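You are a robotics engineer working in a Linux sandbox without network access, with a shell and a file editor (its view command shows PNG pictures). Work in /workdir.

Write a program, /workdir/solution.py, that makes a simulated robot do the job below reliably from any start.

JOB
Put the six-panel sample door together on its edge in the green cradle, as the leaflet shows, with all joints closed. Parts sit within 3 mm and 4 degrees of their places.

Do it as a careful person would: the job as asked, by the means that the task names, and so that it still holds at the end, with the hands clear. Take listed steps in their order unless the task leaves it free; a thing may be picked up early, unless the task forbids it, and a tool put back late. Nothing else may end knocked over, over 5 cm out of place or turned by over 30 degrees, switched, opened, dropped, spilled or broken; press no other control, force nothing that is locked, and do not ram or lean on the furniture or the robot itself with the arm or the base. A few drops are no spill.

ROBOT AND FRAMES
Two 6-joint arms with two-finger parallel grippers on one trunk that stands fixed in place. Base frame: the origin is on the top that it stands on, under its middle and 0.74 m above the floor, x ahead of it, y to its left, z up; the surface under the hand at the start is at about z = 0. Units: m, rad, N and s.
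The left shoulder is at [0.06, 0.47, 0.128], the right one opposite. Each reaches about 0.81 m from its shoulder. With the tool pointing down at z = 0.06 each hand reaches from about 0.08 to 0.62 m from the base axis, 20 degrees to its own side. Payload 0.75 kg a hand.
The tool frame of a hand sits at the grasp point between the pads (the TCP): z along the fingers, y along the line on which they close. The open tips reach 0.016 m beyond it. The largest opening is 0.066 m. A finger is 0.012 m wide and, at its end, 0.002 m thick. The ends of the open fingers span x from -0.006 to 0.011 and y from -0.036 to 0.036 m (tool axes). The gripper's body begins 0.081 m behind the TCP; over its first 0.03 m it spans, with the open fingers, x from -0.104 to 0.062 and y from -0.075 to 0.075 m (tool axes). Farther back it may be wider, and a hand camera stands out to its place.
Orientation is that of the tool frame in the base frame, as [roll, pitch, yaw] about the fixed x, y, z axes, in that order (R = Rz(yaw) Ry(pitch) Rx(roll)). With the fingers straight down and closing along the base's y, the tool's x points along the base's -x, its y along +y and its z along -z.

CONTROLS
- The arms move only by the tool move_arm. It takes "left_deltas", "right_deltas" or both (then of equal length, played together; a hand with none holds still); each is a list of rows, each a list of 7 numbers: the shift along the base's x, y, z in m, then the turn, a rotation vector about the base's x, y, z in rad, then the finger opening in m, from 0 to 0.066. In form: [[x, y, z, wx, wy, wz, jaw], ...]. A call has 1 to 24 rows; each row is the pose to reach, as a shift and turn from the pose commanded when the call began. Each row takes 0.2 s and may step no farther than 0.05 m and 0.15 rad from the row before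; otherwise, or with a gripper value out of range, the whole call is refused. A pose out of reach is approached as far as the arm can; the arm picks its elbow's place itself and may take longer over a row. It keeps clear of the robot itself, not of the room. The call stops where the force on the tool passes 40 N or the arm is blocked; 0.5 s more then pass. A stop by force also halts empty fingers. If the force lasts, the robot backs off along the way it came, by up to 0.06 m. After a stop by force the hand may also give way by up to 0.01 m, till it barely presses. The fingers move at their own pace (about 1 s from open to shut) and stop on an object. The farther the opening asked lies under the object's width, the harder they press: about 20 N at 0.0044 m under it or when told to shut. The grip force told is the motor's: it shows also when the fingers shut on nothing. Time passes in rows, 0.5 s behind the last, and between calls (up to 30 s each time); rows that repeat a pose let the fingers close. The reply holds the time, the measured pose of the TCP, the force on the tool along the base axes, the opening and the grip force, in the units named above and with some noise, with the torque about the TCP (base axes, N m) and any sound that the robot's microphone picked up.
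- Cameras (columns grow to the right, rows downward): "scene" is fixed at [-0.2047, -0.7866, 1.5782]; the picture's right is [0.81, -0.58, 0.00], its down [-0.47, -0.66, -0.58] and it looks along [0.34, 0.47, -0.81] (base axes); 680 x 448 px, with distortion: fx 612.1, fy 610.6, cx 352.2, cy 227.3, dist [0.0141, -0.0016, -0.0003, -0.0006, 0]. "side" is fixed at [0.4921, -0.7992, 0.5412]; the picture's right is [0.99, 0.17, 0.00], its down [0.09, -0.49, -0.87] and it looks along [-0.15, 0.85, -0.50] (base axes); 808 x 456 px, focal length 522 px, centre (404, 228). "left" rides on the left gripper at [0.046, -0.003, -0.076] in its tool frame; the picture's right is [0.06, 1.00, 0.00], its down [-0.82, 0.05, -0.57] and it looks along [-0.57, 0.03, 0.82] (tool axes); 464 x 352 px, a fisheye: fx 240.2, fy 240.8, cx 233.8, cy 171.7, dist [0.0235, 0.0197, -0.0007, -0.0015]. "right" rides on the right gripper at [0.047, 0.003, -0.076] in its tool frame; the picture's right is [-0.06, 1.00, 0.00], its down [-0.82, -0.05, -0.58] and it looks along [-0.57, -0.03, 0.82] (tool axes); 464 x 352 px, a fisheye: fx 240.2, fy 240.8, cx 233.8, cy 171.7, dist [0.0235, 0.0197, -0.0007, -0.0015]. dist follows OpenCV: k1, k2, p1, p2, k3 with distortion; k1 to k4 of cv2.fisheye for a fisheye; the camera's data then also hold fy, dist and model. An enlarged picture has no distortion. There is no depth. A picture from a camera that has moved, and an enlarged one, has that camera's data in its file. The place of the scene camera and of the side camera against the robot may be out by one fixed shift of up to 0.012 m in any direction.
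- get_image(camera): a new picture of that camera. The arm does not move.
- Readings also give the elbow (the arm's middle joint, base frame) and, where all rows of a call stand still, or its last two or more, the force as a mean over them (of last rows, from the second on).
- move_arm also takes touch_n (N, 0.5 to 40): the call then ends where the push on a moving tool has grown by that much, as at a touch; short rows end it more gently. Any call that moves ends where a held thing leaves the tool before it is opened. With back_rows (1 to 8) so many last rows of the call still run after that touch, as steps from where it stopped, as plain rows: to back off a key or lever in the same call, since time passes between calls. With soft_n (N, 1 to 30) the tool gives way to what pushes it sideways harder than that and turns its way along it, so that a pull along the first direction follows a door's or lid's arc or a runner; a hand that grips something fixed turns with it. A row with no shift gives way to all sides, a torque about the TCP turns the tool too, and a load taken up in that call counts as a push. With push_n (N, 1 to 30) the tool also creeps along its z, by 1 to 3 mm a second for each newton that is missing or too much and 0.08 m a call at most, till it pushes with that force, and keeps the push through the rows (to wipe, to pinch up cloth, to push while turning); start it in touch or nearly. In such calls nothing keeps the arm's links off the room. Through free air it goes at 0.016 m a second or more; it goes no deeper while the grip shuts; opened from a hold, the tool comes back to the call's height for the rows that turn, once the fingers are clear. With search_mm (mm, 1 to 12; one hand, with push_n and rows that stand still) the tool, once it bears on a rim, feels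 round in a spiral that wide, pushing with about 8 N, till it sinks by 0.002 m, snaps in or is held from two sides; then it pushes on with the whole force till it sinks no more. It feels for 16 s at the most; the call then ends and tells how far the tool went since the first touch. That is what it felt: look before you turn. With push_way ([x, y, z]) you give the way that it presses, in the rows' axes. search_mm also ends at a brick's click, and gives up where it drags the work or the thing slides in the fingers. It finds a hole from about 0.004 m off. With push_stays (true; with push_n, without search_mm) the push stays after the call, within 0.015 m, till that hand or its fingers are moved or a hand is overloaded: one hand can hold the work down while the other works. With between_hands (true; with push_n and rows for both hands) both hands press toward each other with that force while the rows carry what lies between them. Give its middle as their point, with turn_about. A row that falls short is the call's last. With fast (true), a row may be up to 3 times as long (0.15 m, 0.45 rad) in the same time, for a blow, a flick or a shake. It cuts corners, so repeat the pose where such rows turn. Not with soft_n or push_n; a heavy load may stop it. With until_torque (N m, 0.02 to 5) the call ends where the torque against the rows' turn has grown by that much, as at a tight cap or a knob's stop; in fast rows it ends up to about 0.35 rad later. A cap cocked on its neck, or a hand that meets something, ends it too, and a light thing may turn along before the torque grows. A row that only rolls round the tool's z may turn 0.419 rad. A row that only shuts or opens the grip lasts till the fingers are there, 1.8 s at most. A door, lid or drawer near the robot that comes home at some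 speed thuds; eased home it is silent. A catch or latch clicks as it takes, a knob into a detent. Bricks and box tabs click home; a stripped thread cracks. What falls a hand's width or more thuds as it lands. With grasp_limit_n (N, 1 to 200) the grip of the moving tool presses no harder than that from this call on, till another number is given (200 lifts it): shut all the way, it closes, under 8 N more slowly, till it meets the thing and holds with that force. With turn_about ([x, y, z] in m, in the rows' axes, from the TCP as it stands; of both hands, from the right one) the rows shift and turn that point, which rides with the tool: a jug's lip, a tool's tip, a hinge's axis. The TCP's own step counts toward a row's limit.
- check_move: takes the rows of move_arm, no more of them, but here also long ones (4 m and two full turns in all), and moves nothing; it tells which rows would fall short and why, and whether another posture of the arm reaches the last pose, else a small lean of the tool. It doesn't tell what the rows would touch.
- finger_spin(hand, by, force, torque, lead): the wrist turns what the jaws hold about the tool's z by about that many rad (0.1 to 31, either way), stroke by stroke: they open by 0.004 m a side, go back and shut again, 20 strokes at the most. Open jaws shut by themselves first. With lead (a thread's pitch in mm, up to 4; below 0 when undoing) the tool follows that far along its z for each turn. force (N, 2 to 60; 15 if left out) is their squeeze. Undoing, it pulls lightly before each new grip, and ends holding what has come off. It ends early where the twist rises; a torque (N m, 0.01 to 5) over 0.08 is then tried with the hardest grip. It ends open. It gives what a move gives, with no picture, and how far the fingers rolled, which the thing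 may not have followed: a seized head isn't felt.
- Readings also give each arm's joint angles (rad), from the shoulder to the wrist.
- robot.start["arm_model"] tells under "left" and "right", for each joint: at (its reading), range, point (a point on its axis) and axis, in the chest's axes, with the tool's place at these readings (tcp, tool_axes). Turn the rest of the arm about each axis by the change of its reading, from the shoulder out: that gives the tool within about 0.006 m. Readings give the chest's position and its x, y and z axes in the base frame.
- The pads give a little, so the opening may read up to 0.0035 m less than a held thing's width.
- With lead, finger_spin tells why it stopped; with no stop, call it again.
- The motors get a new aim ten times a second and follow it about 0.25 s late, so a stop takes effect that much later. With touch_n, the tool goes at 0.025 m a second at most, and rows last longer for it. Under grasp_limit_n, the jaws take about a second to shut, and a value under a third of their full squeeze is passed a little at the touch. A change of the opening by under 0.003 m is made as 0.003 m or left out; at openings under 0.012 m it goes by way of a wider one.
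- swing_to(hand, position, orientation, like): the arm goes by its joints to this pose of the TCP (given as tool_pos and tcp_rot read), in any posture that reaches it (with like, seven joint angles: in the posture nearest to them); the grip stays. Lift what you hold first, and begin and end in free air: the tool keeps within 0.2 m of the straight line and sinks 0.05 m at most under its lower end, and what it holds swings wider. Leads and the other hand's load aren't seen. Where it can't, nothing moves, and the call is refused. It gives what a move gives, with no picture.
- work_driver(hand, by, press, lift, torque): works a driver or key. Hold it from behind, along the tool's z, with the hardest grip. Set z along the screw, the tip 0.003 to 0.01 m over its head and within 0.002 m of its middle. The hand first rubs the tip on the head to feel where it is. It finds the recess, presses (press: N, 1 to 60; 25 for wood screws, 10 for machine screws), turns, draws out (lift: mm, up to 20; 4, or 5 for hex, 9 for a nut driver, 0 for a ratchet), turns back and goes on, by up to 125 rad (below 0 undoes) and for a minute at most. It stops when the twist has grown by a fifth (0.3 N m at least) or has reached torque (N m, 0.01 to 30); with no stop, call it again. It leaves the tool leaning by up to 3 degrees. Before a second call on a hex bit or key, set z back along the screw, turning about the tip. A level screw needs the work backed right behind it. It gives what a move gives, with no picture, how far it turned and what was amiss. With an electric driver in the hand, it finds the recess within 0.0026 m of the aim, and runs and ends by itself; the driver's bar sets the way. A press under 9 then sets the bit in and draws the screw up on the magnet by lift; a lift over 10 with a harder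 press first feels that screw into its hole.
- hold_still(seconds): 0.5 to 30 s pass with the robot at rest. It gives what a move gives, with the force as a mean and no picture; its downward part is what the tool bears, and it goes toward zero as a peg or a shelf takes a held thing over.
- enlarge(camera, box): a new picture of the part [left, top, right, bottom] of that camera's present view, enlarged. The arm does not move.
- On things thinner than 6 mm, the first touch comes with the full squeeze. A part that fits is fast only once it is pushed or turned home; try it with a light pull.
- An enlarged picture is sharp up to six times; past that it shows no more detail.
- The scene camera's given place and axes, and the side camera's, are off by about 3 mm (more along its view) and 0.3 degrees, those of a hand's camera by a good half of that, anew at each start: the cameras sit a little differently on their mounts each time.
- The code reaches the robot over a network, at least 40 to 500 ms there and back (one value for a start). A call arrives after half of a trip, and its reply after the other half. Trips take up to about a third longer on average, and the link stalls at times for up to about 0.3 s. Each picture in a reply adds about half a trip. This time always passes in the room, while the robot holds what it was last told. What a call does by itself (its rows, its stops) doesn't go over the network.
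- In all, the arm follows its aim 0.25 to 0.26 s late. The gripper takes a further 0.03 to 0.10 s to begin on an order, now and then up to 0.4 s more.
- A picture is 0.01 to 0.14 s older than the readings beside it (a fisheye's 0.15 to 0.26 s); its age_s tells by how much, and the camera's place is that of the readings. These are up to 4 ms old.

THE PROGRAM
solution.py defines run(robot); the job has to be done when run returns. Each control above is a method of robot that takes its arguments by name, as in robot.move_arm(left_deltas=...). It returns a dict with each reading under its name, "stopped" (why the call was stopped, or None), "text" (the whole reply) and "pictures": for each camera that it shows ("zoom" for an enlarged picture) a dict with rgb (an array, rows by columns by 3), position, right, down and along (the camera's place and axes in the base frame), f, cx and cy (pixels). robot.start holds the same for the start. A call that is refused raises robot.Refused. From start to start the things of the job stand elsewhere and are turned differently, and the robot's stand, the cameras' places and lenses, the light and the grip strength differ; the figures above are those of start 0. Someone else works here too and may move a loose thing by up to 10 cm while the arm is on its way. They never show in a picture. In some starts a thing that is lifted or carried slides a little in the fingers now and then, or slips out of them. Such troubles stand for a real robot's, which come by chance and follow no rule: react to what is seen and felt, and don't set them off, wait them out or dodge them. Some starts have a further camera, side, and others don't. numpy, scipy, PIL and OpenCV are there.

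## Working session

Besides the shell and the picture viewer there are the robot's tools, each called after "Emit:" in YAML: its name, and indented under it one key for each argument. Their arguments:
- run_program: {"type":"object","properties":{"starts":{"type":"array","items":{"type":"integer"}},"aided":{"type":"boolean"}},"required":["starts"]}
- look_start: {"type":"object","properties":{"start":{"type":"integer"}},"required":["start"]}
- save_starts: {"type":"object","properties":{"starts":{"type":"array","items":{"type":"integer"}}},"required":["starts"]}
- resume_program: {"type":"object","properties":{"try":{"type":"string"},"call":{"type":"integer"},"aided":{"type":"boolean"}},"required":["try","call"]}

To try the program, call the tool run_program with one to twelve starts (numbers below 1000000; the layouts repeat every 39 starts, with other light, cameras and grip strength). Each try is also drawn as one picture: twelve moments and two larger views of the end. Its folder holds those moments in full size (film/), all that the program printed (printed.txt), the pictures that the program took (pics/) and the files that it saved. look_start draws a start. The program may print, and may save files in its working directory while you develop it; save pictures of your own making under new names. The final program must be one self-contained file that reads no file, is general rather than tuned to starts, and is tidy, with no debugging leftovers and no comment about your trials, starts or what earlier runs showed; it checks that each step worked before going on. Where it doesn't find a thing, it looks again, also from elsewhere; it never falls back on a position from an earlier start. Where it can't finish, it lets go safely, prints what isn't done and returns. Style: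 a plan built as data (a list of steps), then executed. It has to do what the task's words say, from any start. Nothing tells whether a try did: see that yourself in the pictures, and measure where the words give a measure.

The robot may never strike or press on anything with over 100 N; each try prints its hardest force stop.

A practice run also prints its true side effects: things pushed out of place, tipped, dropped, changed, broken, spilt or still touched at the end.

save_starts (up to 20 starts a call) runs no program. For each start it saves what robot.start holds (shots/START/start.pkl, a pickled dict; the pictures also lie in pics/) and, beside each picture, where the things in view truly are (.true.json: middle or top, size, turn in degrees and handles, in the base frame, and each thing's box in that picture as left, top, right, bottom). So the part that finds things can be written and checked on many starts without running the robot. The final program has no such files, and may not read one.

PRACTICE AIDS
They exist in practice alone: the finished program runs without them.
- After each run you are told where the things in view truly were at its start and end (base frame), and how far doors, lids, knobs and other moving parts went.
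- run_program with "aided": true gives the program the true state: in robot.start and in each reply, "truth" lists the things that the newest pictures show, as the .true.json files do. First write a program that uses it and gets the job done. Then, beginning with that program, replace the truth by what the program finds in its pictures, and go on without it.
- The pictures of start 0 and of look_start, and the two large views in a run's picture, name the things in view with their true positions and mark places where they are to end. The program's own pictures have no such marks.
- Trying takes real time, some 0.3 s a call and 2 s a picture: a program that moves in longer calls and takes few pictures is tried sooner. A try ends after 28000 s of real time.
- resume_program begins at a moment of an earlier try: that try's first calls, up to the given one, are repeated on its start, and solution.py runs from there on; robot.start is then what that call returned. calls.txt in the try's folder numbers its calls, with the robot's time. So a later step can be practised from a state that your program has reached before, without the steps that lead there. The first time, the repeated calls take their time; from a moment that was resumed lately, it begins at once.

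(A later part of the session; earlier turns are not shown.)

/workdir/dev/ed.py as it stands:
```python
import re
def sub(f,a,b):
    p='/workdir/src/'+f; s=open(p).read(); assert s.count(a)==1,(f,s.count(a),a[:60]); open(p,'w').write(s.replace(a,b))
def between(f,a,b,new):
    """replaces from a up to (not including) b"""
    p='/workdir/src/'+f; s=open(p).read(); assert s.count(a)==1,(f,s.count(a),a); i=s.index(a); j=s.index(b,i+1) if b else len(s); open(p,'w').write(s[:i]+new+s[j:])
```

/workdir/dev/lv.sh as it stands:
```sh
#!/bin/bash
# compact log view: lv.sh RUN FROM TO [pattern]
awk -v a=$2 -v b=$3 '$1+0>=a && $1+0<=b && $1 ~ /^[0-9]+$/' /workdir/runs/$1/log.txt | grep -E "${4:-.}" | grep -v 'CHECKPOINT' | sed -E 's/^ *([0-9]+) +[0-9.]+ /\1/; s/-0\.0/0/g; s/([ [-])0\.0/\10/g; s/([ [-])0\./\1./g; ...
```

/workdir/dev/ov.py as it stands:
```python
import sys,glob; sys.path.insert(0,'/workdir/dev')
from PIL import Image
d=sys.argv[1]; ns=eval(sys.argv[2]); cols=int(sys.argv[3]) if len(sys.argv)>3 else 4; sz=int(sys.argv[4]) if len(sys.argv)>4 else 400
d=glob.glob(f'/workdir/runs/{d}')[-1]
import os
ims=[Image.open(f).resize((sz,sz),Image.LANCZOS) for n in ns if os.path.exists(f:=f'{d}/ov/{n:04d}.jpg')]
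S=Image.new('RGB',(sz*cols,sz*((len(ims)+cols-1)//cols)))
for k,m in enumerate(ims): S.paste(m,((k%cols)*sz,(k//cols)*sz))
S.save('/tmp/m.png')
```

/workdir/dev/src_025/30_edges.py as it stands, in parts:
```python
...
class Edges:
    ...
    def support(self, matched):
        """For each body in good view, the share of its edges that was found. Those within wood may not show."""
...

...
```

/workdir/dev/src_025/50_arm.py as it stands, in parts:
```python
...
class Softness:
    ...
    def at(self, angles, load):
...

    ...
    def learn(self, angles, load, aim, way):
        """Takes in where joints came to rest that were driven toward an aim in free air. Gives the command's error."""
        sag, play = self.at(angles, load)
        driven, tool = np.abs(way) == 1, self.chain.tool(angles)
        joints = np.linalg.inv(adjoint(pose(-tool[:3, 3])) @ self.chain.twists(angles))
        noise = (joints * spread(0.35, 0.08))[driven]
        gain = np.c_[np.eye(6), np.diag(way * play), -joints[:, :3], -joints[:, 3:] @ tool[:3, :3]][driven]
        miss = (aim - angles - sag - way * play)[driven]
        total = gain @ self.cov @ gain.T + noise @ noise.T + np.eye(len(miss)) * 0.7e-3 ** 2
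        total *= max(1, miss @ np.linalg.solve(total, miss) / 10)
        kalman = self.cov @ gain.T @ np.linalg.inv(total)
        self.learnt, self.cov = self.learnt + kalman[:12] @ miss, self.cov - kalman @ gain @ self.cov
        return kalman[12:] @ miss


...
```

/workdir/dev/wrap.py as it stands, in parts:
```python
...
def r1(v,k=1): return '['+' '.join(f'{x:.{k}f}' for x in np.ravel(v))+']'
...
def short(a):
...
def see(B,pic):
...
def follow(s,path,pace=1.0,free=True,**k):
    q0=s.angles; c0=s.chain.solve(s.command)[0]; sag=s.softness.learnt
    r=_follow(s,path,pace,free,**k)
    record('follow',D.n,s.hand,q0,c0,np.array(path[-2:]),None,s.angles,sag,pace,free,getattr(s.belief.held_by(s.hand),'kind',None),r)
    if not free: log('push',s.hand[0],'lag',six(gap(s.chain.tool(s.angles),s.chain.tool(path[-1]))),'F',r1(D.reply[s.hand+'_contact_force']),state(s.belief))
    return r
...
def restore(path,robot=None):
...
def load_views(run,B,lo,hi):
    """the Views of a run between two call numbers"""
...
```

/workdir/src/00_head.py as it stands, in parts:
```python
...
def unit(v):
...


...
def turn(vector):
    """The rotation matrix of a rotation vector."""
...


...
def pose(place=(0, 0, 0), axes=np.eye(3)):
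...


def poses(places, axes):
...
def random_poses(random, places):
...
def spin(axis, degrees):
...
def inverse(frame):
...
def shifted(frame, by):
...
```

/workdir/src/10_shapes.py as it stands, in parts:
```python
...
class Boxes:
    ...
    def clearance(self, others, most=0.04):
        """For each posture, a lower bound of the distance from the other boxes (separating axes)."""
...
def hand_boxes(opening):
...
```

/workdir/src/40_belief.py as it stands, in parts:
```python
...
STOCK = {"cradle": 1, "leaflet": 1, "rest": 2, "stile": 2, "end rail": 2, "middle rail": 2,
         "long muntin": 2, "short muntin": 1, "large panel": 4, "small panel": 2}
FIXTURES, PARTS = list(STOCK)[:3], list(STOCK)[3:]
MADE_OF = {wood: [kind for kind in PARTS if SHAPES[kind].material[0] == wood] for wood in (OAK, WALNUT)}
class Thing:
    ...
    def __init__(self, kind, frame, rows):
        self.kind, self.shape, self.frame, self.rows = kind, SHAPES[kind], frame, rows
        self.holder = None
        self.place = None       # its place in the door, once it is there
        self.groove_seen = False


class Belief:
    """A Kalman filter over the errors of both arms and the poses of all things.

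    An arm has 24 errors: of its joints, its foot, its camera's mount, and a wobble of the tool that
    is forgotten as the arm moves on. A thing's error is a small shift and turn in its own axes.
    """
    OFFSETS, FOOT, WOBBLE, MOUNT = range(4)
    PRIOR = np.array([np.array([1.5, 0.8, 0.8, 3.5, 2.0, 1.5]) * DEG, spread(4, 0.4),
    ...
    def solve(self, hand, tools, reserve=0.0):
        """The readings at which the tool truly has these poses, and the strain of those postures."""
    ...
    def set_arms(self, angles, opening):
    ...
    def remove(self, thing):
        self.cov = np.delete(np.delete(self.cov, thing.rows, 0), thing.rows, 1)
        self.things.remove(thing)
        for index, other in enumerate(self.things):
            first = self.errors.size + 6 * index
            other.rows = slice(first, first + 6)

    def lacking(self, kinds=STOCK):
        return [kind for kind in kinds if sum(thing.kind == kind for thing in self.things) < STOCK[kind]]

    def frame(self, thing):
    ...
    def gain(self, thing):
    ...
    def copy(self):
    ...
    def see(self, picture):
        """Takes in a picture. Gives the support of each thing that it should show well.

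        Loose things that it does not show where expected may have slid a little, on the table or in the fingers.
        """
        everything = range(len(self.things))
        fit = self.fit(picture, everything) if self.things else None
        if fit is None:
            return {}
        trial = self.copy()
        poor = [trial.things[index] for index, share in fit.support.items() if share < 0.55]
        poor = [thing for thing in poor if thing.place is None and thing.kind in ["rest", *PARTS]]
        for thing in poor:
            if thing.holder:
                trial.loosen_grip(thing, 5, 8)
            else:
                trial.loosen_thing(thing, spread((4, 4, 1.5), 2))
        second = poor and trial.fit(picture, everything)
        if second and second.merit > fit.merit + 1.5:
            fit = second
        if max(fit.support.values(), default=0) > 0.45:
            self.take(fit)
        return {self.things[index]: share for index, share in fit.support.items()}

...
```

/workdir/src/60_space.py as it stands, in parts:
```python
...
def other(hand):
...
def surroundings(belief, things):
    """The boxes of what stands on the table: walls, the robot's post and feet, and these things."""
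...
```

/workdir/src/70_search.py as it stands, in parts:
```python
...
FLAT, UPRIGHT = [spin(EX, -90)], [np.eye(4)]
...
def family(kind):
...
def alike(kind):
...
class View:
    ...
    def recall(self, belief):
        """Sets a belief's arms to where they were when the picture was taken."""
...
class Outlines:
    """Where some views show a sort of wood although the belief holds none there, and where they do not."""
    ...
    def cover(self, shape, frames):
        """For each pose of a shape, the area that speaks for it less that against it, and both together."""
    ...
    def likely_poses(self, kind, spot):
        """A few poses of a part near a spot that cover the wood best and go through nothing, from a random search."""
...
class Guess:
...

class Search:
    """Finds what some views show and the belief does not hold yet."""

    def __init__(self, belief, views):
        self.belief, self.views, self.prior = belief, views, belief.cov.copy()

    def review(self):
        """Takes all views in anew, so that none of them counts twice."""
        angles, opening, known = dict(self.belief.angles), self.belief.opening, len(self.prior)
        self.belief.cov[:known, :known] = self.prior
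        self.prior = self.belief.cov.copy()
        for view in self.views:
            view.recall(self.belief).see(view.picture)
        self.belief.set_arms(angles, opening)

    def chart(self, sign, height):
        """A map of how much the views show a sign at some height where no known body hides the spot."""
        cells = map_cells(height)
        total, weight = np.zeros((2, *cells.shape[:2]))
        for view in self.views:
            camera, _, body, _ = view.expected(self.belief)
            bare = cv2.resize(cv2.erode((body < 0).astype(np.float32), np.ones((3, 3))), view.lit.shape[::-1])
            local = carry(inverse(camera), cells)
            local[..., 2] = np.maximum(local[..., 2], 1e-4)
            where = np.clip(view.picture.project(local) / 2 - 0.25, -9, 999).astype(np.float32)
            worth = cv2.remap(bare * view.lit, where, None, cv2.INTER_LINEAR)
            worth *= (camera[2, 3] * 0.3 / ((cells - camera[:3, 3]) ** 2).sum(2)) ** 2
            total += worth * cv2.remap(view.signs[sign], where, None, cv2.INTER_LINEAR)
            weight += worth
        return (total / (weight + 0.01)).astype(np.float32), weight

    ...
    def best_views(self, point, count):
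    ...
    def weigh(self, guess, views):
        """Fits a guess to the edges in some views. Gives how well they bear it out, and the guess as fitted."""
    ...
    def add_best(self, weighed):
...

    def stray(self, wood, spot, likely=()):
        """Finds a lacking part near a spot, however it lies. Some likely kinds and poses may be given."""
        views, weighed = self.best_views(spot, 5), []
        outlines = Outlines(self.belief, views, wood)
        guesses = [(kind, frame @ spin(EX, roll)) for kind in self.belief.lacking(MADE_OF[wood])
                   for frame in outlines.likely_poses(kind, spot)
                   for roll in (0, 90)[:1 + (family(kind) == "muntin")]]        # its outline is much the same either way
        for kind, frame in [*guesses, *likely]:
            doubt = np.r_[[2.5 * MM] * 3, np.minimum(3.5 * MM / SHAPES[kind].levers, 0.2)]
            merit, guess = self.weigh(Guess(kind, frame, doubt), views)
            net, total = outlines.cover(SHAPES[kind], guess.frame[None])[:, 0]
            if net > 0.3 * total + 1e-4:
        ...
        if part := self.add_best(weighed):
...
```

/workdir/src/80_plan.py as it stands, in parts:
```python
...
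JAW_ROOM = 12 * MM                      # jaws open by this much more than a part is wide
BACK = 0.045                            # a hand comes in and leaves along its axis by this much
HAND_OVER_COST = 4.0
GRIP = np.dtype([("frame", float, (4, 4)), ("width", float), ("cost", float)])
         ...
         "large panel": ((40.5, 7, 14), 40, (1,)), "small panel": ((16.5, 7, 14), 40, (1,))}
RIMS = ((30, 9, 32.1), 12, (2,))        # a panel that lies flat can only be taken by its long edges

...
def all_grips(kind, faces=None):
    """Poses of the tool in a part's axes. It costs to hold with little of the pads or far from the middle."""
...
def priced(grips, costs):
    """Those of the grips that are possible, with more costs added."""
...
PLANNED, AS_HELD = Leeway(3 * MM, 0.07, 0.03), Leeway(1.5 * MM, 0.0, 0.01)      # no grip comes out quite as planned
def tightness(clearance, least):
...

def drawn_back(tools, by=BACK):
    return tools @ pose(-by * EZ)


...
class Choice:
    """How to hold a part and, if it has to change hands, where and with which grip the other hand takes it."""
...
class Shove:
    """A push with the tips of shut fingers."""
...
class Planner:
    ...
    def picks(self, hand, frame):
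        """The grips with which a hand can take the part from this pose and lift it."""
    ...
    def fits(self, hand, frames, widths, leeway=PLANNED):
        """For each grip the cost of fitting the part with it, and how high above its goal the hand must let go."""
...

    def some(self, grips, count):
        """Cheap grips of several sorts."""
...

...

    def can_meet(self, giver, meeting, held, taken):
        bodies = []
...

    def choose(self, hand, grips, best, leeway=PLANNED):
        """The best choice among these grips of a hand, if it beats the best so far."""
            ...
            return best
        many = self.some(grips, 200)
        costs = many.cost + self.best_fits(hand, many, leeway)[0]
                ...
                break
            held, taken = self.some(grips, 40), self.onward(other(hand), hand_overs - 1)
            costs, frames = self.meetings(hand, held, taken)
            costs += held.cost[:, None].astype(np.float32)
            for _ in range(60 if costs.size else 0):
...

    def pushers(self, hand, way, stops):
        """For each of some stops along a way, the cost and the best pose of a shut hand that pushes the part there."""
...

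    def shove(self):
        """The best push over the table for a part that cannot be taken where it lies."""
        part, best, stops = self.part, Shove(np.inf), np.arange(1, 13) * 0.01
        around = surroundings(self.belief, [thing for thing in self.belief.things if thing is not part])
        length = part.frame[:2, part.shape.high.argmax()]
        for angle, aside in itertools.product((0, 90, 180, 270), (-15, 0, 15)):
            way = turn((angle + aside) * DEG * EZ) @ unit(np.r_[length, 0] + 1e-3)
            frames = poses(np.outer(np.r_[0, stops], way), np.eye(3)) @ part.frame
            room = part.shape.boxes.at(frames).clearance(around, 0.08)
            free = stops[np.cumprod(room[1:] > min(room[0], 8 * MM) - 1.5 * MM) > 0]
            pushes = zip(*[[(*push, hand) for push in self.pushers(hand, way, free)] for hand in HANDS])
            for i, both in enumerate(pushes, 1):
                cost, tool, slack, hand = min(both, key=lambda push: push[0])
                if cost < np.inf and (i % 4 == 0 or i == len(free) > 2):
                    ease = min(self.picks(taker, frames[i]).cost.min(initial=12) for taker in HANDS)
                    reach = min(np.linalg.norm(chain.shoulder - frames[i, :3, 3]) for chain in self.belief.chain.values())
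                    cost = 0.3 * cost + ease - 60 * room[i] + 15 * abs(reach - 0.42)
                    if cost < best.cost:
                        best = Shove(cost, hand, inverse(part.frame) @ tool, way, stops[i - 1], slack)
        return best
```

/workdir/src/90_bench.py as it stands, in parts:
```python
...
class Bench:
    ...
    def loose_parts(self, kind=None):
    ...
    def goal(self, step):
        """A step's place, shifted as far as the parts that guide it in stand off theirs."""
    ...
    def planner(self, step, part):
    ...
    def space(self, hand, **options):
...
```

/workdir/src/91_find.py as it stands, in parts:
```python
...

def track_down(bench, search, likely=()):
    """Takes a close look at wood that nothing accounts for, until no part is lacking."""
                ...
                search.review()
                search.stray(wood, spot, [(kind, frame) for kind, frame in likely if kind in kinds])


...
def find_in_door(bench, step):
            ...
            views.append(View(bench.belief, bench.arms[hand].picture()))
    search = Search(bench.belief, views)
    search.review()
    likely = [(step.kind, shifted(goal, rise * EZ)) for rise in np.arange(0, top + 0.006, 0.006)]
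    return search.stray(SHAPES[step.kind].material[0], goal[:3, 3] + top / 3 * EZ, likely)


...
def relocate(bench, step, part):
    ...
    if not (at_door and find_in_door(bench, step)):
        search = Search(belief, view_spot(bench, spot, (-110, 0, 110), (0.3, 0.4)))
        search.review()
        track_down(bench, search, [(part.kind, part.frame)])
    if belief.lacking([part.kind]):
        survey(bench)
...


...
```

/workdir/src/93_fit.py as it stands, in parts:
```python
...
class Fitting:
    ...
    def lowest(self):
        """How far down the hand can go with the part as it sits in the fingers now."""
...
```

View /tmp/m.png

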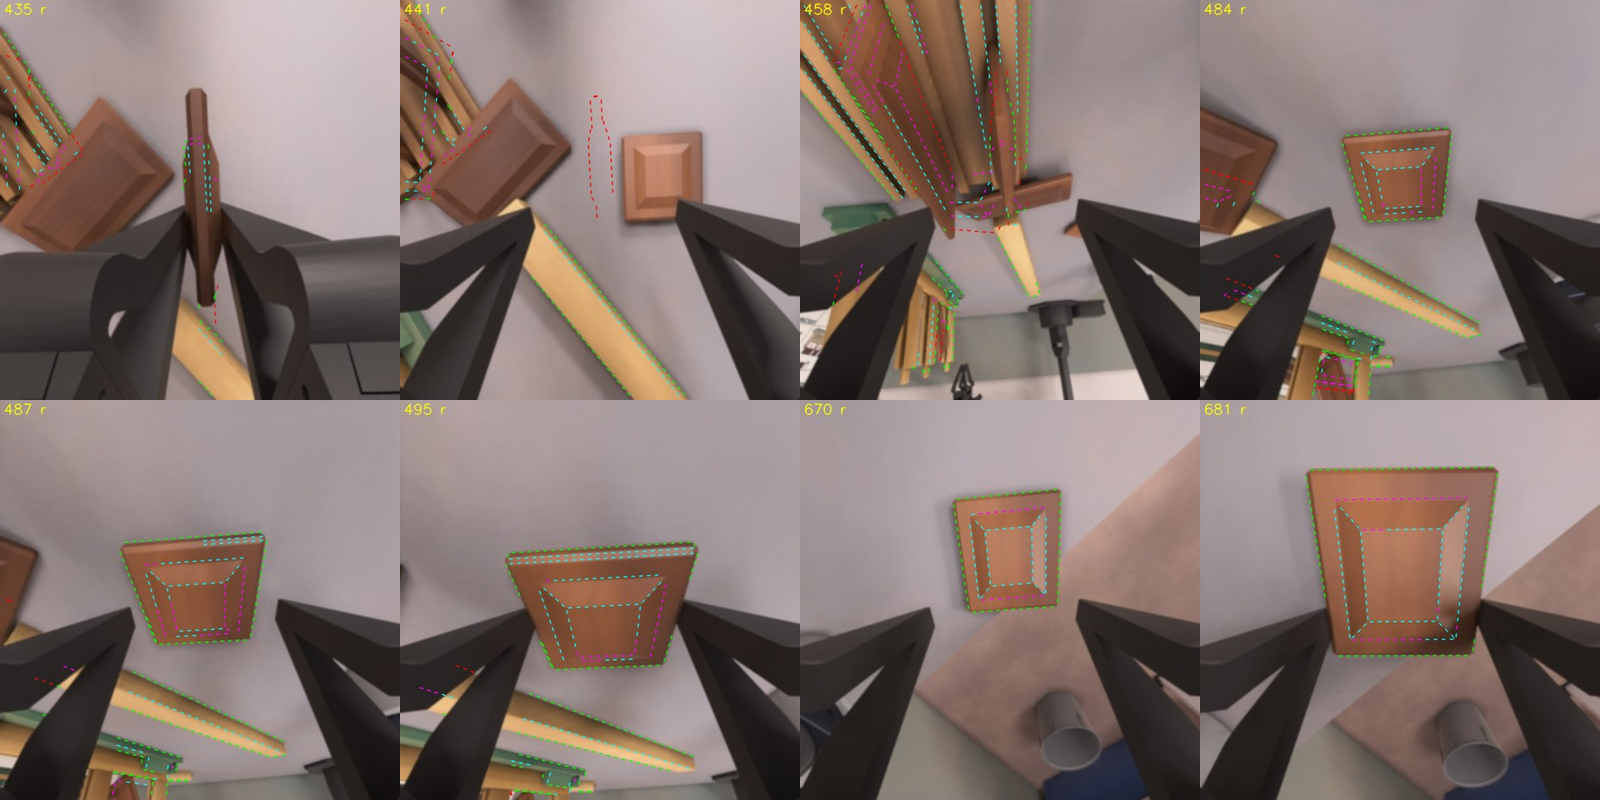

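```bash
cd /workdir; W=130 bash dev/lv.sh 030_start4 532 1520 'LOST|FOUND|survey|CAUGHT|pick |shove|!!|put_down|False|STEP' | grep -v TROUBLE | awk 'NR<42 || NR>98'
```

```text
532LOST short muntin [401 43 268]
558FOUND short muntin [519 168 11] up [00 01 -1.00]
558STEP 9 middle muntin
558shove short muntin
565LOST short muntin [519 209 11]
578FOUND short muntin [526 199 12] up [01 02 1.00]
578shove short muntin
585LOST short muntin [513 319 12]
598FOUND short muntin [522 316 12] up [00 02 1.00]
598pick short muntin cost 7.0 left w20 at [11 0 7] z[.50 00 -.87]
607CAUGHT middle muntin: the long muntin is not where it was
607LOST long muntin [585 311 12]
620FOUND long muntin [652 342 12] up [01 00 1.00]
620pick short muntin cost 6.9 left w20 at [11 0 7] z[.50 00 -.87]
664STEP 10 right muntin
664pick long muntin cost 6.8 left w20 at [20 0 3] z[-.77 00 -.64] meet [258 47 171] next w20 at [-20 0 0] z[-.17 00 .98]
729STEP 11 upper left panel
729pick large panel cost 5.9 right w14 at [-18 0 0] z[.87 00 -.50]
743 !! right stopped in row 14 (right hand): the held thing left the tool; the commanded pose is now the measured one ['heard: thu
743CAUGHT upper left panel: the large panel is not where it was
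743LOST large panel [440 48 249]
760FOUND large panel [475 -18 10] up [01 .98 -.20]
760pick large panel cost 6.3 right w14 at [-18 0 5] z[.50 00 -.87] meet [307 24 200] next w14 at [18 -0 -4] z[.17 00 .98]
815STEP 12 upper middle panel
815pick small panel cost 2.6 right w14 at [-6 0 5] z[-.64 00 -.77]
853STEP 13 upper right panel
853shove large panel
862LOST large panel [477 22 10]
877FOUND large panel [481 15 8] up [01 -1.00 00]
877shove large panel
884LOST large panel [486 -25 7]
901FOUND large panel [484 -17 7] up [01 -1.00 00]
901shove large panel
908LOST large panel [491 22 7]
923FOUND large panel [486 14 8] up [02 1.00 01]
923shove large panel
931LOST large panel [491 -66 7]
946FOUND large panel [485 -61 7] up [01 -1.00 01]
946shove large panel
953LOST large panel [488 -22 7]
966FOUND large panel [485 -31 7] up [01 -1.00 00]
1387FOUND large panel [494 -54 6] up [01 -1.00 00]
1387shove large panel
1395LOST large panel [496 -94 6]
1410FOUND large panel [497 -90 6] up [01 -1.00 01]
1410shove large panel
1417LOST large panel [505 -169 6]
1430FOUND large panel [508 -164 6] up [00 1.00 00]
1430CAUGHT upper right panel: no large panel lies so that it can be taken and fitted
1430CAUGHT upper right panel: no large panel lies so that it can be taken and fitted
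1430shove large panel
1440LOST large panel [492 -127 7]
1454FOUND large panel [499 -130 7] up [00 -1.00 01]
1454pick large panel cost 12.1 right w64 at [-12 -4 0] z[00 1.00 00] meet [202 -78 115] next w14 at [18 -0 9] z[-.77 00 -.64]
1516STEP 14 top stile
1516pick stile cost 7.0 left w32 at [-15 -3 0] z[.17 .98 00] meet [234 -10 152] next w20 at [30 0 -5] z[-.64 00 .77]
```

```bash
cd /workdir; W=150 bash dev/lv.sh 029_start9 921 1010 | grep -v -E 'TROUBLE|find_groove|track|relocate|jaw|settle' | head -50; python dev/ov.py '029_start9' '[947,957,964,965,969,972,995,1003]' 4 400; ls runs/029_start9/ov | awk '$1>"0940" && $1<"1010"' | tr '\n' ' '
```

```text
921 see l dT [.3 .1] off [-.4 -.2 -.3 .1 .4 -.1]
921 -> True
921STEP 8 left muntin
921pick long muntin cost 2.4 left w20 at [0 0 4] z[-.17 00 -.98]
921 grasp left long muntin
924 see l leafle:6 dT [.4 .2] 
927 see l dT [.5 .2] 
929 push l lag [1.1 .6 .1 .1 .2 -.3] F [.3 0 -.5] 
930 see l dT [.5 .2] 
932 push l lag [2.8 -.5 1.5 0 -.4 .1] F [1.6 -.1 -.9] 
933 see l *longmu:9 dT [.6 .2] slip [0 .1 -.2 0 -.4 -.1] 
933approach
935 see l *longmu:9 dT [.5 .1] slip [0 0 .1 .1 .8 -.1] off [-.9 1.9 117.5 0 1.2 0]
938 see r leafle:5 *longmu:9 dT [2.5 .3] slip [-.5 .1 .1 -.6 -.9 .3] off [-1.0 1.8 117.0 .4 .3 -.2]
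939 see l *longmu:9 dT [.5 .1] slip [.3 0 -.2 .2 .1 -.1] off [-1.0 2.3 116.9 .4 .4 -.1]
941 see r leafle:4 longmu:2 *longmu:9 dT [.4 .1] slip [0 0 0 .2 0 0] off [.9 1.3 97.0 -.2 .3 .1]
942 see l *longmu:9 dT [.1 .1] slip [.1 0 0 -.1 .1 0] off [1.0 1.3 96.9 -.1 .4 .1]
942stroke [88] aim [0 0]
946push l lag [.9 -1.4 .4 -.2 -.1 .2] F [2.8 -3.0 1.9] off [1.4 .9 82.0 .1 -.2 .2]
947see r leafle:2 longmu:2 *longmu:9 largep:5 dT [.4 .1] slip [-.2 0 0 .1 .2 -.1] off [1.9 .4 82.1 .1 0 .4]
948see l *longmu:9 dT [.3 .1] slip [.2 0 .1 0 0 0] off [1.7 .9 81.9 0 0 .3]
948stroked True [1.7 .6 81.9 1.7 1.2 81.8]
948stroke [75, 68] aim [0 0]
951push l lag [1.2 -.6 -.3 -.2 0 -.1] F [1.9 -1.8 .2] off [1.4 1.1 80.2 0 -3.1 -.1]
952push l lag [1.6 -1.0 -1.9 -.2 0 0] F [1.9 -1.4 .2] off [1.9 1.6 73.1 0 -3.1 0]
953push l lag [2.2 -.4 -1.0 -.2 0 .1] F [3.1 -4.2 .2] off [-1.9 2.2 74.0 0 -3.1 .1]
954push l lag [0 -.3 2.9 -.1 .2 -.1] F [-3.0 3.3 -2.1] off [-1.7 -.1 74.4 -.2 -.1 0]
955push l lag [-.4 -.7 4.3 -.2 -.1 -.2] F [-1.4 1.9 -1.4] off [.8 -.4 66.1 .1 -.2 -.2]
956see r leafle:0 longmu:2 *longmu:7 largep:4 dT [.3 .1] slip [-.2 0 .2 0 0 .2] off [.8 -.5 65.9 .1 -.2 -.4]
957see l *longmu:9 dT [.3 .1] slip [.1 0 -.1 -.1 -.1 0] off [.4 -.4 65.8 .1 -.2 -.3]
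957stroked False [.4 -.1 65.6 .4 -.7 66.1]
957stroke [68] aim [0 .2]
958push l lag [-.8 .8 2.0 .2 .2 -.3] F [-3.1 1.8 -2.4] off [-.9 -.6 75.3 -.2 .2 -.2]
959see r leafle:2 longmu:2 *longmu:8 largep:5 dT [.2 .1] slip [.1 0 .7 0 0 .1] off [-.8 -.8 74.4 -.2 .3 -.3]
960see l *longmu:9 dT [.3 .1] slip [0 0 0 0 0 -.1] off [-1.1 -.9 74.5 -.2 .2 -.3]
964push l lag [.4 -1.0 2.5 -.3 -.2 .1] F [1.5 -1.0 1.7] off [1.1 .6 64.3 .2 -.3 .1]
965see r leafle:0 longmu:2 *longmu:7 largep:5 dT [.2 .1] slip [-.4 0 -.7 .1 .1 .1] off [.8 .4 65.3 .1 -.2 -.1]
966see l *longmu:9 dT [.3 .1] slip [.4 0 -.1 0 0 -.1] off [.7 .5 65.2 .1 -.1 0]
966stroked True [.8 .5 65.1 .8 .5 65.4]
967push l lag [-1.9 -8.0 12.2 -1.8 -1.0 -.6] F [2.6 -5.6 7.9] off [9.2 -1.4 27.9 1.0 -1.9 -.6]
968see r2 endrai:4 *longmu:4 largep:5 dT [.3 .2] slip [-4.3 0 -.2 -.2 4.6 0] off [12.9 -1.2 28.9 1.3 2.7 -.5]
969see l2 *longmu:4 dT [.8 .1] slip [.2 -.1 7.1 .5 4.8 .9] off [13.5 -.3 21.4 1.0 7.5 -1.5]
969let_go left
971 push l lag [.4 -.2 -1.3 .3 .4 .1] F [-1.5 1.7 -1.6] 
972is_seated long muntin right
973 see r leafle:0 middle:6 longmu:2 dT [.8 .3] off [.7 1.7 3.0 0 0 0]
975 see r leafle:2 middle:1 longmu:2 dT [1.3 .3] off [.9 1.5 3.0 0 0 0]
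977 see r leafle:4 middle:0 longmu:2 dT [1.3 .1] off [.8 1.5 3.0 0 0 0]
979 see r leafle:5 middle:1 longmu:2 dT [2.0 .4] off [1.2 1.1 3.0 0 0 0]
979 -> False
0941.jpg 0942.jpg 0947.jpg 0948.jpg 0956.jpg 0957.jpg 0959.jpg 0960.jpg 0965.jpg 0966.jpg 0968.jpg 0969.jpg 0973.jpg 0975.jpg 0977.jpg 0979.jpg 0997.jpg 1000.jpg 1003.jpg 
```

```bash
cd /workdir; cat > /tmp/t.py <<'EOF'
import sys; sys.path.insert(0,'/workdir/dev')
from wrap import *
def shares(B,views):
    sup=[v.recall(B).see(v.picture) for v in views]; out=[]
    for t in B.things:
        s=[x[t] for x in sup if t in x]
        if s and t.place is None and t.kind not in('cradle','leaflet'): out.append((np.mean(s),max(s),len(s),t.kind,r1(t.frame[:2,3]*1e3,0)))
    return [f'{k}{p} mean {a:.2f} max {b:.2f} n{n}' for a,b,n,k,p in sorted(out)[:3]]
for run in ['025_start17','025_start19','025_start20','025_start24','025_start26','025_start28']:
    B=restore(f'/workdir/runs/{run}/ck/1.pkl').belief
    B.remove(next(t for t in B.things if t.place is not None)); print(run,shares(B,load_views(run,B,0,45)))
for run,pat,lo,hi in [('029_start9','6_*_441',441,448),('029_start9','6_*_468',468,475),('029_start9','7_*_753',753,761),('030_start4','9_*_607',607,614),('030_start4','11_*_743',743,754),('026_start29','2_*_179',179,187),('028_start9','5_*_335',335,344)]:
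    f=glob.glob(f'/workdir/runs/{run}/ck/{pat}.pkl')[0]; B=restore(f).belief; B.remove(B.things[int(os.path.basename(f).split('_')[1])]); print(run,lo,shares(B,load_views(run,B,lo,hi)))
EOF
python /tmp/t.py; grep -n "def support" -A12 src/30_edges.py
```

```text
025_start17 ['large panel[314 -340] mean 0.84 max 0.91 n3', 'large panel[518 -315] mean 0.85 max 0.89 n2', 'large panel[471 -305] mean 0.86 max 0.89 n3']
025_start19 ['large panel[294 -360] mean 0.79 max 0.85 n3', 'large panel[246 -369] mean 0.81 max 0.83 n2', 'large panel[431 -338] mean 0.82 max 0.84 n3']
025_start20 ['large panel[306 -402] mean 0.85 max 0.89 n2', 'large panel[525 -362] mean 0.86 max 0.89 n2', 'large panel[261 -390] mean 0.86 max 0.87 n3']
025_start24 ['large panel[473 -350] mean 0.77 max 0.80 n2', 'large panel[294 -331] mean 0.77 max 0.85 n3', 'large panel[248 -316] mean 0.87 max 0.89 n3']
025_start26 ['large panel[326 -287] mean 0.79 max 0.86 n3', 'large panel[499 -336] mean 0.84 max 0.88 n3', 'stile[219 22] mean 0.84 max 0.92 n11']
025_start28 ['large panel[445 -282] mean 0.81 max 0.89 n3', 'large panel[251 -316] mean 0.85 max 0.94 n4', 'large panel[292 -338] mean 0.88 max 0.94 n4']
029_start9 441 ['large panel[282 -287] mean 0.47 max 0.55 n4', 'rest[300 -342] mean 0.68 max 0.82 n4', 'large panel[302 -343] mean 0.75 max 0.75 n2']
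029_start9 468 ['large panel[297 -291] mean 0.30 max 0.39 n2', 'small panel[258 -240] mean 0.65 max 0.69 n3', 'stile[213 -13] mean 0.82 max 0.88 n2']
029_start9 753 ['small panel[261 -238] mean 0.62 max 0.66 n3', 'rest[560 -354] mean 0.73 max 0.73 n1', 'large panel[299 -339] mean 0.76 max 0.83 n3']
030_start4 607 ['short muntin[522 316] mean 0.93 max 0.94 n2', 'stile[212 -23] mean 0.93 max 0.93 n1', 'rest[494 -329] mean 0.94 max 0.94 n1']
030_start4 743 ['stile[211 -23] mean 0.94 max 0.95 n3']
026_start29 179 ['stile[247 -23] mean 0.75 max 0.75 n1', 'long muntin[472 294] mean 0.90 max 0.91 n3', 'short muntin[491 135] mean 0.91 max 0.91 n1']
028_start9 335 ['small panel[253 -334] mean 0.64 max 0.64 n1', 'rest[299 -337] mean 0.68 max 0.73 n3', 'large panel[296 -337] mean 0.75 max 0.78 n2']
145:    def support(self, matched):
146-        """For each body in good view, the share of its edges that was found. Those within wood may not show."""
147-        weight = np.where(self.all_wood, np.maximum(matched, 0.2), self.mixed)
148-        total, found = np.bincount(self.body, weight), np.bincount(self.body, weight * matched)
149-        return {index: found[index] / total[index] for index in np.flatnonzero(total >= 10)}
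150-
151-    def score(self, shift, width):
152-        return 0.25 * np.log1p(self.matches(shift, width).sum(-1) / 0.08).sum(-1)
153-
154-
155-def guess_widely(edges, gain, offset, random, count=400, keep=5):
156-    """Likely values of u ~ N(0, 1) where the edges shift by offset + gain @ u, from a particle filter."""
157-    u, weight = np.zeros((count, gain.shape[1])), np.ones(count)
```

```bash
cd /workdir; cat > /tmp/e.py <<'EOF'
import sys; sys.path.insert(0,'/workdir/dev')
from ed import *
between('70_search.py','class Search:','    def chart(','''class Search:
    """Finds what some views show and the belief does not hold yet."""

    def __init__(self, belief, views, missed=()):
        self.belief, self.views, self.prior = belief, views, belief.cov.copy()
        self.missed = list(missed)      # kinds and poses in which things may still be found

    def review(self):
        """Takes all views in anew, so that none counts twice, and forgets loose things that they do not bear out."""
        belief, known = self.belief, len(self.prior)
        angles, opening = dict(belief.angles), belief.opening
        belief.cov[:known, :known] = self.prior
        self.prior = belief.cov.copy()
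        supports = [view.recall(belief).see(view.picture) for view in self.views]
        belief.set_arms(angles, opening)
        for thing in list(belief.things):
            shares = [support[thing] for support in supports if thing in support]
            if thing.is_loose and not thing.holder and shares and np.mean(shares) < 0.55:
                self.missed.append((thing.kind, thing.frame))
                self.prior = without(self.prior, thing.rows)
                belief.remove(thing)

''')
between('70_search.py','    def stray(',None,'''    def stray(self, wood, spot):
        """Finds a part near a spot, however it lies. Tells whether it did."""
        views, weighed = self.best_views(spot, 5), []
        outlines = Outlines(self.belief, views, wood)
        kinds = [kind for kind in MADE_OF[wood] if self.belief.count(kind, lambda thing: not thing.is_loose) < STOCK[kind]]
        guesses = [(kind, frame @ spin(EX, roll)) for kind in kinds for frame in outlines.likely_poses(kind, spot)
                   for roll in (0, 90)[:1 + (family(kind) == "muntin")]]        # its outline is much the same either way
        guesses += [(kind, frame) for kind, frame in self.missed
                    if kind in kinds and np.linalg.norm(frame[:3, 3] - spot) < 0.15]
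        for kind, frame in guesses:
            doubt = np.r_[[2.5 * MM] * 3, np.minimum(3.5 * MM / SHAPES[kind].levers, 0.2)]
            merit, guess = self.weigh(Guess(kind, frame, doubt), views)
            net, total = outlines.cover(SHAPES[kind], guess.frame[None])[:, 0]
            if net > 0.3 * total + 1e-4:
                weighed.append((merit * net / total, guess))
        if part := self.add_best(weighed):
            self.review()
        return part in self.belief.things
''')
sub('40_belief.py','''        self.groove_seen = False
''','''        self.groove_seen = False

    @property
    def is_loose(self):
        return self.place is None and self.kind not in ("cradle", "leaflet")


def without(cov, rows):
    return np.delete(np.delete(cov, rows, 0), rows, 1)
''')
sub('40_belief.py','np.delete(np.delete(self.cov, thing.rows, 0), thing.rows, 1)','without(self.cov, thing.rows)')
sub('40_belief.py','''    def lacking(self, kinds=STOCK):
        return [kind for kind in kinds if sum(thing.kind == kind for thing in self.things) < STOCK[kind]]
''','''    def count(self, kind, which=bool):
        return sum(thing.kind == kind and which(thing) for thing in self.things)

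    def lacking(self, kinds=STOCK):
        return [kind for kind in kinds if self.count(kind) < STOCK[kind]]
''')
sub('40_belief.py','''        poor = [thing for thing in poor if thing.place is None and thing.kind in ["rest", *PARTS]]
''','''        poor = [thing for thing in poor if thing.is_loose]
''')
sub('91_find.py','def track_down(bench, search, likely=()):','def track_down(bench, search):')
sub('91_find.py','search.stray(wood, spot, [(kind, frame) for kind, frame in likely if kind in kinds])','search.stray(wood, spot)')
sub('91_find.py','''    search = Search(bench.belief, views)
    search.review()
    likely = [(step.kind, shifted(goal, rise * EZ)) for rise in np.arange(0, top + 0.006, 0.006)]
    return search.stray(SHAPES[step.kind].material[0], goal[:3, 3] + top / 3 * EZ, likely)
''','''    rises = np.arange(0, top + 0.006, 0.006)
    search = Search(bench.belief, views, [(step.kind, shifted(goal, rise * EZ)) for rise in rises])
    search.review()
    return search.stray(SHAPES[step.kind].material[0], goal[:3, 3] + top / 3 * EZ)
''')
sub('91_find.py','''(0.3, 0.4)))
        search.review()
        track_down(bench, search, [(part.kind, part.frame)])
    if belief.lacking([part.kind]):''','''(0.3, 0.4)), [(part.kind, part.frame)])
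        search.review()
        track_down(bench, search)
    if belief.lacking():''')
# the command's error
sub('50_arm.py','''        total *= max(1, miss @ np.linalg.solve(total, miss) / 10)
        kalman = self.cov @ gain.T @ np.linalg.inv(total)
        self.learnt, self.cov = self.learnt + kalman[:12] @ miss, self.cov - kalman @ gain @ self.cov
''','''        surprise = miss @ np.linalg.solve(total, miss)
        kalman = self.cov @ gain.T @ np.linalg.inv(total * max(1, surprise / 10))
        self.learnt, self.cov = self.learnt + kalman[:12] @ miss, self.cov - kalman @ gain @ self.cov
        self.surprise = surprise
''')
between('80_plan.py','    def shove(self):',None,'''    def shove(self):
        """The best push over the table, toward a spot where the part can be taken."""
        part, best, stops = self.part, Shove(np.inf), np.arange(1, 41) * 0.01
        around = surroundings(self.belief, [thing for thing in self.belief.things if thing is not part])
        length = unit(np.r_[part.frame[:2, part.shape.high.argmax()], 0] + 1e-3)
        for angle, aside in itertools.product((0, 90, 180, 270), (-15, 0, 15)):
            way = turn((angle + aside) * DEG * EZ) @ length
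            frames = poses(np.outer(np.r_[0, stops], way), np.eye(3)) @ part.frame
            room = np.minimum(part.shape.boxes.at(frames).clearance(around, 0.08),
                              np.minimum(frames[:, 0, 3] - 0.08, frames[:, 1, 3] + 0.55))       # the table's edges
            free = stops[np.cumprod(room[1:] > min(room[0], 8 * MM) - 1.5 * MM) > 0]
            pushes = zip(*[[(*push, hand) for push in self.pushers(hand, way, free[:12])] for hand in HANDS])
            pushes = [min(both, key=lambda push: push[0]) for both in pushes]
            pushes = [push for push in pushes if push[0] < np.inf]
            for i in range(len(free), 1, -4) if len(pushes) > 1 else ():
                cost, tool, slack, hand = pushes[:i][-1]
                ease = min(self.picks(taker, frames[i]).cost.min(initial=25) for taker in HANDS)
                reach = min(np.linalg.norm(chain.shoulder - frames[i, :3, 3]) for chain in self.belief.chain.values())
                cost = 0.3 * cost + ease - 60 * room[i] + 15 * abs(reach - 0.42) + 15 * stops[i - 1]
                cost += 0.5 * self.belief.random.normal() + 3 * (len(pushes) < min(i, 12))
                if cost < best.cost:
                    best = Shove(cost, hand, inverse(part.frame) @ tool, way, stops[len(pushes[:i]) - 1], slack)
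        return best
''')
EOF
python /tmp/e.py; sed -i 's/^    r=_follow(s,path,pace,free,\*\*k)$/    s.softness.surprise=0; r=_follow(s,path,pace,free,**k)\n    if s.softness.surprise>30: log("surprise",s.hand[0],round(s.softness.surprise))/' dev/wrap.py; python dev/names.py; ls runs/030_start4/ck | tr '\n' ' '
cat > /tmp/t.py <<'EOF'
import sys; sys.path.insert(0,'/workdir/dev')
from wrap import *
job=restore('/workdir/runs/030_start4/ck/13.pkl'); B=job.belief; step=PLAN[13]; part=job.loose_parts(step.kind)[0]
print([(t.kind,r1(t.frame[:3,3]*1e3,0)) for t in B.things if t.kind in FIXTURES])
for k in range(5):
    t0=time.time(); P=job.planner(step,part); pk=[P.picks(h,part.frame).cost.min(initial=99) for h in HANDS]
    print(r1(part.frame[:3,3]*1e3,0),r1(part.frame[:3,0],2),pk)
    if min(pk)<99: break
    s=P.shove(); print(f'{s.cost:.1f}',s.hand,r1(s.way,2),s.far,f'{time.time()-t0:.1f}s'); part.frame=shifted(part.frame,s.way*s.far)
for run,i in (('025_start17',5),('025_start17',6),('025_start17',12)):
  job=restore(f'/workdir/runs/{run}/ck/{i}.pkl'); B=job.belief; step=PLAN[i]; part=job.loose_parts(step.kind)[0]
  for xy in ((.25,-.15),(.3,.15),(.15,0)):
    part.frame=pose([*xy,.007])@spin(EZ,B.random.uniform(0,180))@FLAT[0]; out=[]; t0=time.time()
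    for k in range(6):
        P=job.planner(step,part); best=Choice(np.inf)
        for h in HANDS: best=P.choose(h,P.picks(h,part.frame),best)
        out.append(round(float(best.cost),1))
    print(step.name,xy,out,f'{(time.time()-t0)/6:.1f}s')
EOF
python /tmp/t.py
```

```text
unused []
unused methods []
lines 2565 long 15
10.pkl 11.pkl 11_8_743.pkl 12.pkl 13.pkl 13_18_1021.pkl 13_18_1045.pkl 13_18_1066.pkl 13_18_1089.pkl 13_18_1111.pkl 13_18_1134.pkl 13_18_1157.pkl 13_18_1182.pkl 13_18_1209.pkl 13_18_1230.pkl 13_18_1252.pkl 13_18_1279.pkl 13_18_1299.pkl 13_18_1324.pkl 13_18_1347.pkl 13_18_1371.pkl 13_18_1395.pkl 13_18_1417.pkl 13_18_1440.pkl 13_18_862.pkl 13_18_884.pkl 13_18_908.pkl 13_18_931.pkl 13_18_953.pkl 13_18_973.pkl 13_18_996.pkl 14.pkl 15.pkl 9.pkl 9_16_607.pkl 9_17_532.pkl 9_18_565.pkl 9_18_585.pkl [('cradle', '[401 20 0]'), ('leaflet', '[640 18 7]'), ('rest', '[495 -330 -0]'), ('rest', '[299 -344 -0]')]
[475 -17 10] [-0.21 0.98 0.01] [np.float64(99.0), np.float64(99.0)]
28.8 left [-0.05 -1.00 0.00] 0.03 3.6s
[474 -47 10] [-0.21 0.98 0.01] [np.float64(99.0), np.float64(99.0)]
29.3 right [-0.21 0.98 0.00] 0.02 3.0s
[470 -28 10] [-0.21 0.98 0.01] [np.float64(99.0), np.float64(99.0)]
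30.2 right [0.05 1.00 0.00] 0.04 2.9s
[472 12 10] [-0.21 0.98 0.01] [np.float64(99.0), np.float64(99.0)]
33.3 left [-0.05 -1.00 0.00] 0.03 1.6s
[470 -18 10] [-0.21 0.98 0.01] [np.float64(99.0), np.float64(99.0)]
30.1 right [0.05 1.00 0.00] 0.04 2.9s
lower left panel (0.25, -0.15) [inf, inf, inf, inf, inf, inf] 0.1s
lower left panel (0.3, 0.15) [17.0, 17.7, 17.2, 17.4, 17.3, 17.5] 1.8s
lower left panel (0.15, 0) [17.2, 17.6, 17.1, 17.0, 17.2, 17.0] 2.8s
lower middle panel (0.25, -0.15) [inf, inf, inf, inf, inf, inf] 0.1s
lower middle panel (0.3, 0.15) [inf, 30.2, inf, inf, inf, inf] 2.0s
lower middle panel (0.15, 0) [inf, inf, inf, inf, inf, inf] 3.3s
upper middle panel (0.25, -0.15) [19.1, inf, inf, inf, inf, inf] 2.1s
upper middle panel (0.3, 0.15) [20.3, 12.9, 14.2, 13.2, inf, 18.2] 1.4s
upper middle panel (0.15, 0) [inf, inf, inf, inf, inf, inf] 0.1s
```

```bash
cd /workdir; cat > /tmp/e.py <<'EOF'
import sys; sys.path.insert(0,'/workdir/dev')
from ed import *
sub('80_plan.py','RIMS = ((30, 9, 32.1), 12, (2,))','RIMS = ((32, 9, 32.1), 24, (2,))')
sub('80_plan.py','''def drawn_back(tools''','''def pairings(held, taken):
    """For each pair of grips the cost of handing over from one to the other and going on with that."""
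    room = np.zeros((len(held), len(taken)))
    for (i, grip), width in itertools.product(enumerate(held), np.unique(taken.width)):
        chosen = taken.width == width
        room[i, chosen] = hand_boxes(width + JAW_ROOM).at(taken.frame[chosen]).clearance(
            hand_boxes(min(grip.width + JAW_ROOM, WIDE)).at(grip.frame), 0.02)
    return HAND_OVER_COST + tightness(room / 2, 3.5 * MM) + taken.cost


def drawn_back(tools''')
between('80_plan.py','    def some(self','    def can_meet','''    def some(self, costs, count):
        """The indices of some low costs, not only of the lowest."""
        return np.argsort(costs - 0.6 * self.belief.random.gumbel(size=len(costs)))[:min(count, np.isfinite(costs).sum())]

    def onward(self, hand, hand_overs):
        """Grips of a hand, with the cost of fitting the part after so many hand-overs."""
        grips = all_grips(self.part.kind)
        if hand_overs:
            held, costs, _ = self.meetings(hand, grips, self.onward(other(hand), hand_overs - 1))
            return priced(held, costs.min((0, 2), initial=np.inf))
        grips = priced(grips, self.fits(hand, grips.frame, grips.width)[0])
        grips = grips[self.some(grips.cost, 24)]
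        twins = [np.rec.fromarrays([turned @ grips.frame, grips.width, grips.cost], GRIP) for turned in alike(self.part.kind)]
        return np.concatenate(twins).view(np.recarray)

    def meetings(self, giver, held, taken):
        """Some of the giver's grips, the cost of each hand-over to the others and of all after it, and the part's poses."""
        random = self.belief.random
        held = held[self.some(held.cost, 150)]
        pairs = pairings(held, taken)
        best = self.some(held.cost + pairs.min(1, initial=np.inf), 40)
        held, pairs = held[best], pairs[best]
        frames = random_poses(random, random.uniform([0.18, -0.08, 0.11], [0.38, 0.08, 0.33], (1500, 3)))
        frames = frames[self.part.shape.boxes.at(frames).clearance(self.space[giver].boxes) > 0.035]
        strains = []
        for hand, grips in ((giver, held), (other(giver), taken)):
            tools = frames[:, None] @ grips.frame
            strain = sum(self.belief.solve(hand, drawn_back(tools, back), PLANNED.joints)[1] for back in (0, BACK + 0.02))
            upward, height = np.maximum(tools[..., 2, 2] + 0.3, 0), tools[..., 2, 3] - 0.18
            palm = drawn_back(tools, 0.11)[..., 2, 3] - 0.075 * np.abs(tools[..., 2, 1])
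            strains.append(np.where(palm > 0.07, 0.5 * strain + 2 * upward + 3 * height, np.inf).astype(np.float32))
        return held, strains[0][:, :, None] + strains[1][:, None] + pairs.astype(np.float32), frames

''')
sub('80_plan.py','many = self.some(grips, 200)','many = grips[self.some(grips.cost, 200)]')
sub('80_plan.py','''            held, taken = self.some(grips, 40), self.onward(other(hand), hand_overs - 1)
            costs, frames = self.meetings(hand, held, taken)
''','''            taken = self.onward(other(hand), hand_overs - 1)
            held, costs, frames = self.meetings(hand, grips, taken)
''')
EOF
python /tmp/e.py
cat > /tmp/t.py <<'EOF'
import sys; sys.path.insert(0,'/workdir/dev')
from wrap import *
for run,i in (('025_start17',5),('025_start17',6),('025_start17',12)):
  job=restore(f'/workdir/runs/{run}/ck/{i}.pkl'); B=job.belief; step=PLAN[i]; part=job.loose_parts(step.kind)[0]
  for xy in ((.15,-.2),(.3,.15),(.15,0)):
    part.frame=pose([*xy,.007])@spin(EZ,B.random.uniform(0,180))@FLAT[0]; out=[]; t0=time.time()
    for k in range(5):
        P=job.planner(step,part); best=Choice(np.inf)
        for h in HANDS: best=P.choose(h,P.picks(h,part.frame),best)
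        out.append(round(float(best.cost),1))
    print(step.name,xy,[len(P.picks(h,part.frame)) for h in HANDS],out,f'{(time.time()-t0)/5:.1f}s',short(best) if best.hand else '',flush=True)
job=restore('/workdir/runs/030_start4/ck/13.pkl'); B=job.belief; step=PLAN[13]; part=job.loose_parts(step.kind)[0]; P=job.planner(step,part)
around = surroundings(B, [t for t in B.things if t is not part]); stops=np.arange(1,41)*.01
for a in range(-110,-69,10):
  for sg in (1,-1):
    way=sg*turn(a*DEG*EZ)@EX; frames=poses(np.outer(np.r_[0,stops],way),np.eye(3))@part.frame; room=part.shape.boxes.at(frames).clearance(around,.08)
    print(r1(way,2),r1(room[:24:2]*1e3,0),[r1([p[0] for p in P.pushers(h,way,stops[:12])][::2],0) for h in HANDS])
EOF
python /tmp/t.py
```

```text
lower left panel (0.15, -0.2) [0, 5] [34.6, 34.9, 35.1, 34.6, 34.9] 1.6s cost 34.9 right w64 at [0 -4 0] z[0.00 1.00 0.00] meet [227 -57 135] next w14 at [18 0 -5] z[-0.98 0.00 -0.17]
lower left panel (0.3, 0.15) [6, 0] [16.3, 16.3, 16.5, 16.3, 16.2] 2.3s cost 16.2 left w64 at [0 -4 0] z[0.00 1.00 0.00] meet [266 -15 125] next w14 at [-18 0 0] z[1.00 0.00 0.00]
lower left panel (0.15, 0) [0, 0] [inf, inf, inf, inf, inf] 0.1s 
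lower middle panel (0.15, -0.2) [0, 10] [inf, 29.7, inf, 37.3, inf] 2.4s 
lower middle panel (0.3, 0.15) [10, 0] [29.1, 28.6, 28.9, 28.7, 28.9] 2.5s cost 28.9 left w64 at [24 -4 0] z[0.00 1.00 0.00] meet [203 -34 154] next w14 at [-6 0 -9] z[0.64 0.00 0.77]
lower middle panel (0.15, 0) [0, 0] [inf, inf, inf, inf, inf] 0.1s 
upper middle panel (0.15, -0.2) [0, 10] [10.8, 11.1, 10.8, 18.7, 10.9] 1.1s cost 10.9 right w64 at [24 -4 0] z[0.00 1.00 0.00] meet [200 -77 155] next w14 at [-6 -0 -4] z[0.64 0.00 0.77]
upper middle panel (0.3, 0.15) [6, 0] [11.2, 11.1, 11.1, 11.0, 10.9] 0.7s cost 10.9 left w64 at [-24 -4 0] z[0.00 1.00 0.00] meet [192 -27 125] next w14 at [6 0 4] z[-0.64 0.00 -0.77]
upper middle panel (0.15, 0) [0, 0] [inf, inf, inf, inf, inf] 0.2s 
[-0.34 -0.94 0.00] [1 -2 -6 -7 -9 -10 -12 -13 -14 -14 -14 -14] ['[4 5 6 inf inf inf]', '[inf inf inf inf inf inf]']
[0.34 0.94 0.00] [1 3 10 4 -1 -6 -10 -14 -19 -23 -27 -32] ['[inf inf inf inf inf inf]', '[7 inf inf inf inf inf]']
[-0.17 -0.98 0.00] [1 -0 -2 -5 -6 -7 -7 -9 -9 -10 -10 -19] ['[4 6 inf inf inf inf]', '[inf inf inf inf inf inf]']
[0.17 0.98 0.00] [1 1 3 6 10 6 2 -1 -3 -6 -8 -11] ['[inf inf inf inf inf inf]', '[6 6 8 8 9 inf]']
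[0.00 -1.00 0.00] [1 1 0 0 0 0 0 0 0 -4 -19 -21] ['[5 inf inf inf inf inf]', '[inf inf inf inf inf inf]']
[-0.00 1.00 0.00] [1 1 1 1 1 1 1 1 1 1 1 1] ['[inf inf inf inf inf inf]', '[4 4 5 inf inf inf]']
[0.17 -0.98 0.00] [1 1 2 6 9 12 10 9 9 -11 -20 -21] ['[inf inf inf inf inf inf]', '[inf inf inf inf inf inf]']
[-0.17 0.98 0.00] [1 -0 -2 -5 -6 -7 -7 -10 -10 -10 -10 -10] ['[inf inf inf inf inf inf]', '[4 5 inf inf inf inf]']
[0.34 -0.94 0.00] [1 2 9 8 2 -1 -5 -8 -10 -11 -13 -15] ['[inf inf inf inf inf inf]', '[inf inf inf inf inf inf]']
[-0.34 0.94 0.00] [1 -2 -6 -7 -9 -10 -11 -13 -14 -14 -14 -14] ['[inf inf inf inf inf inf]', '[3 4 inf inf inf inf]']
```

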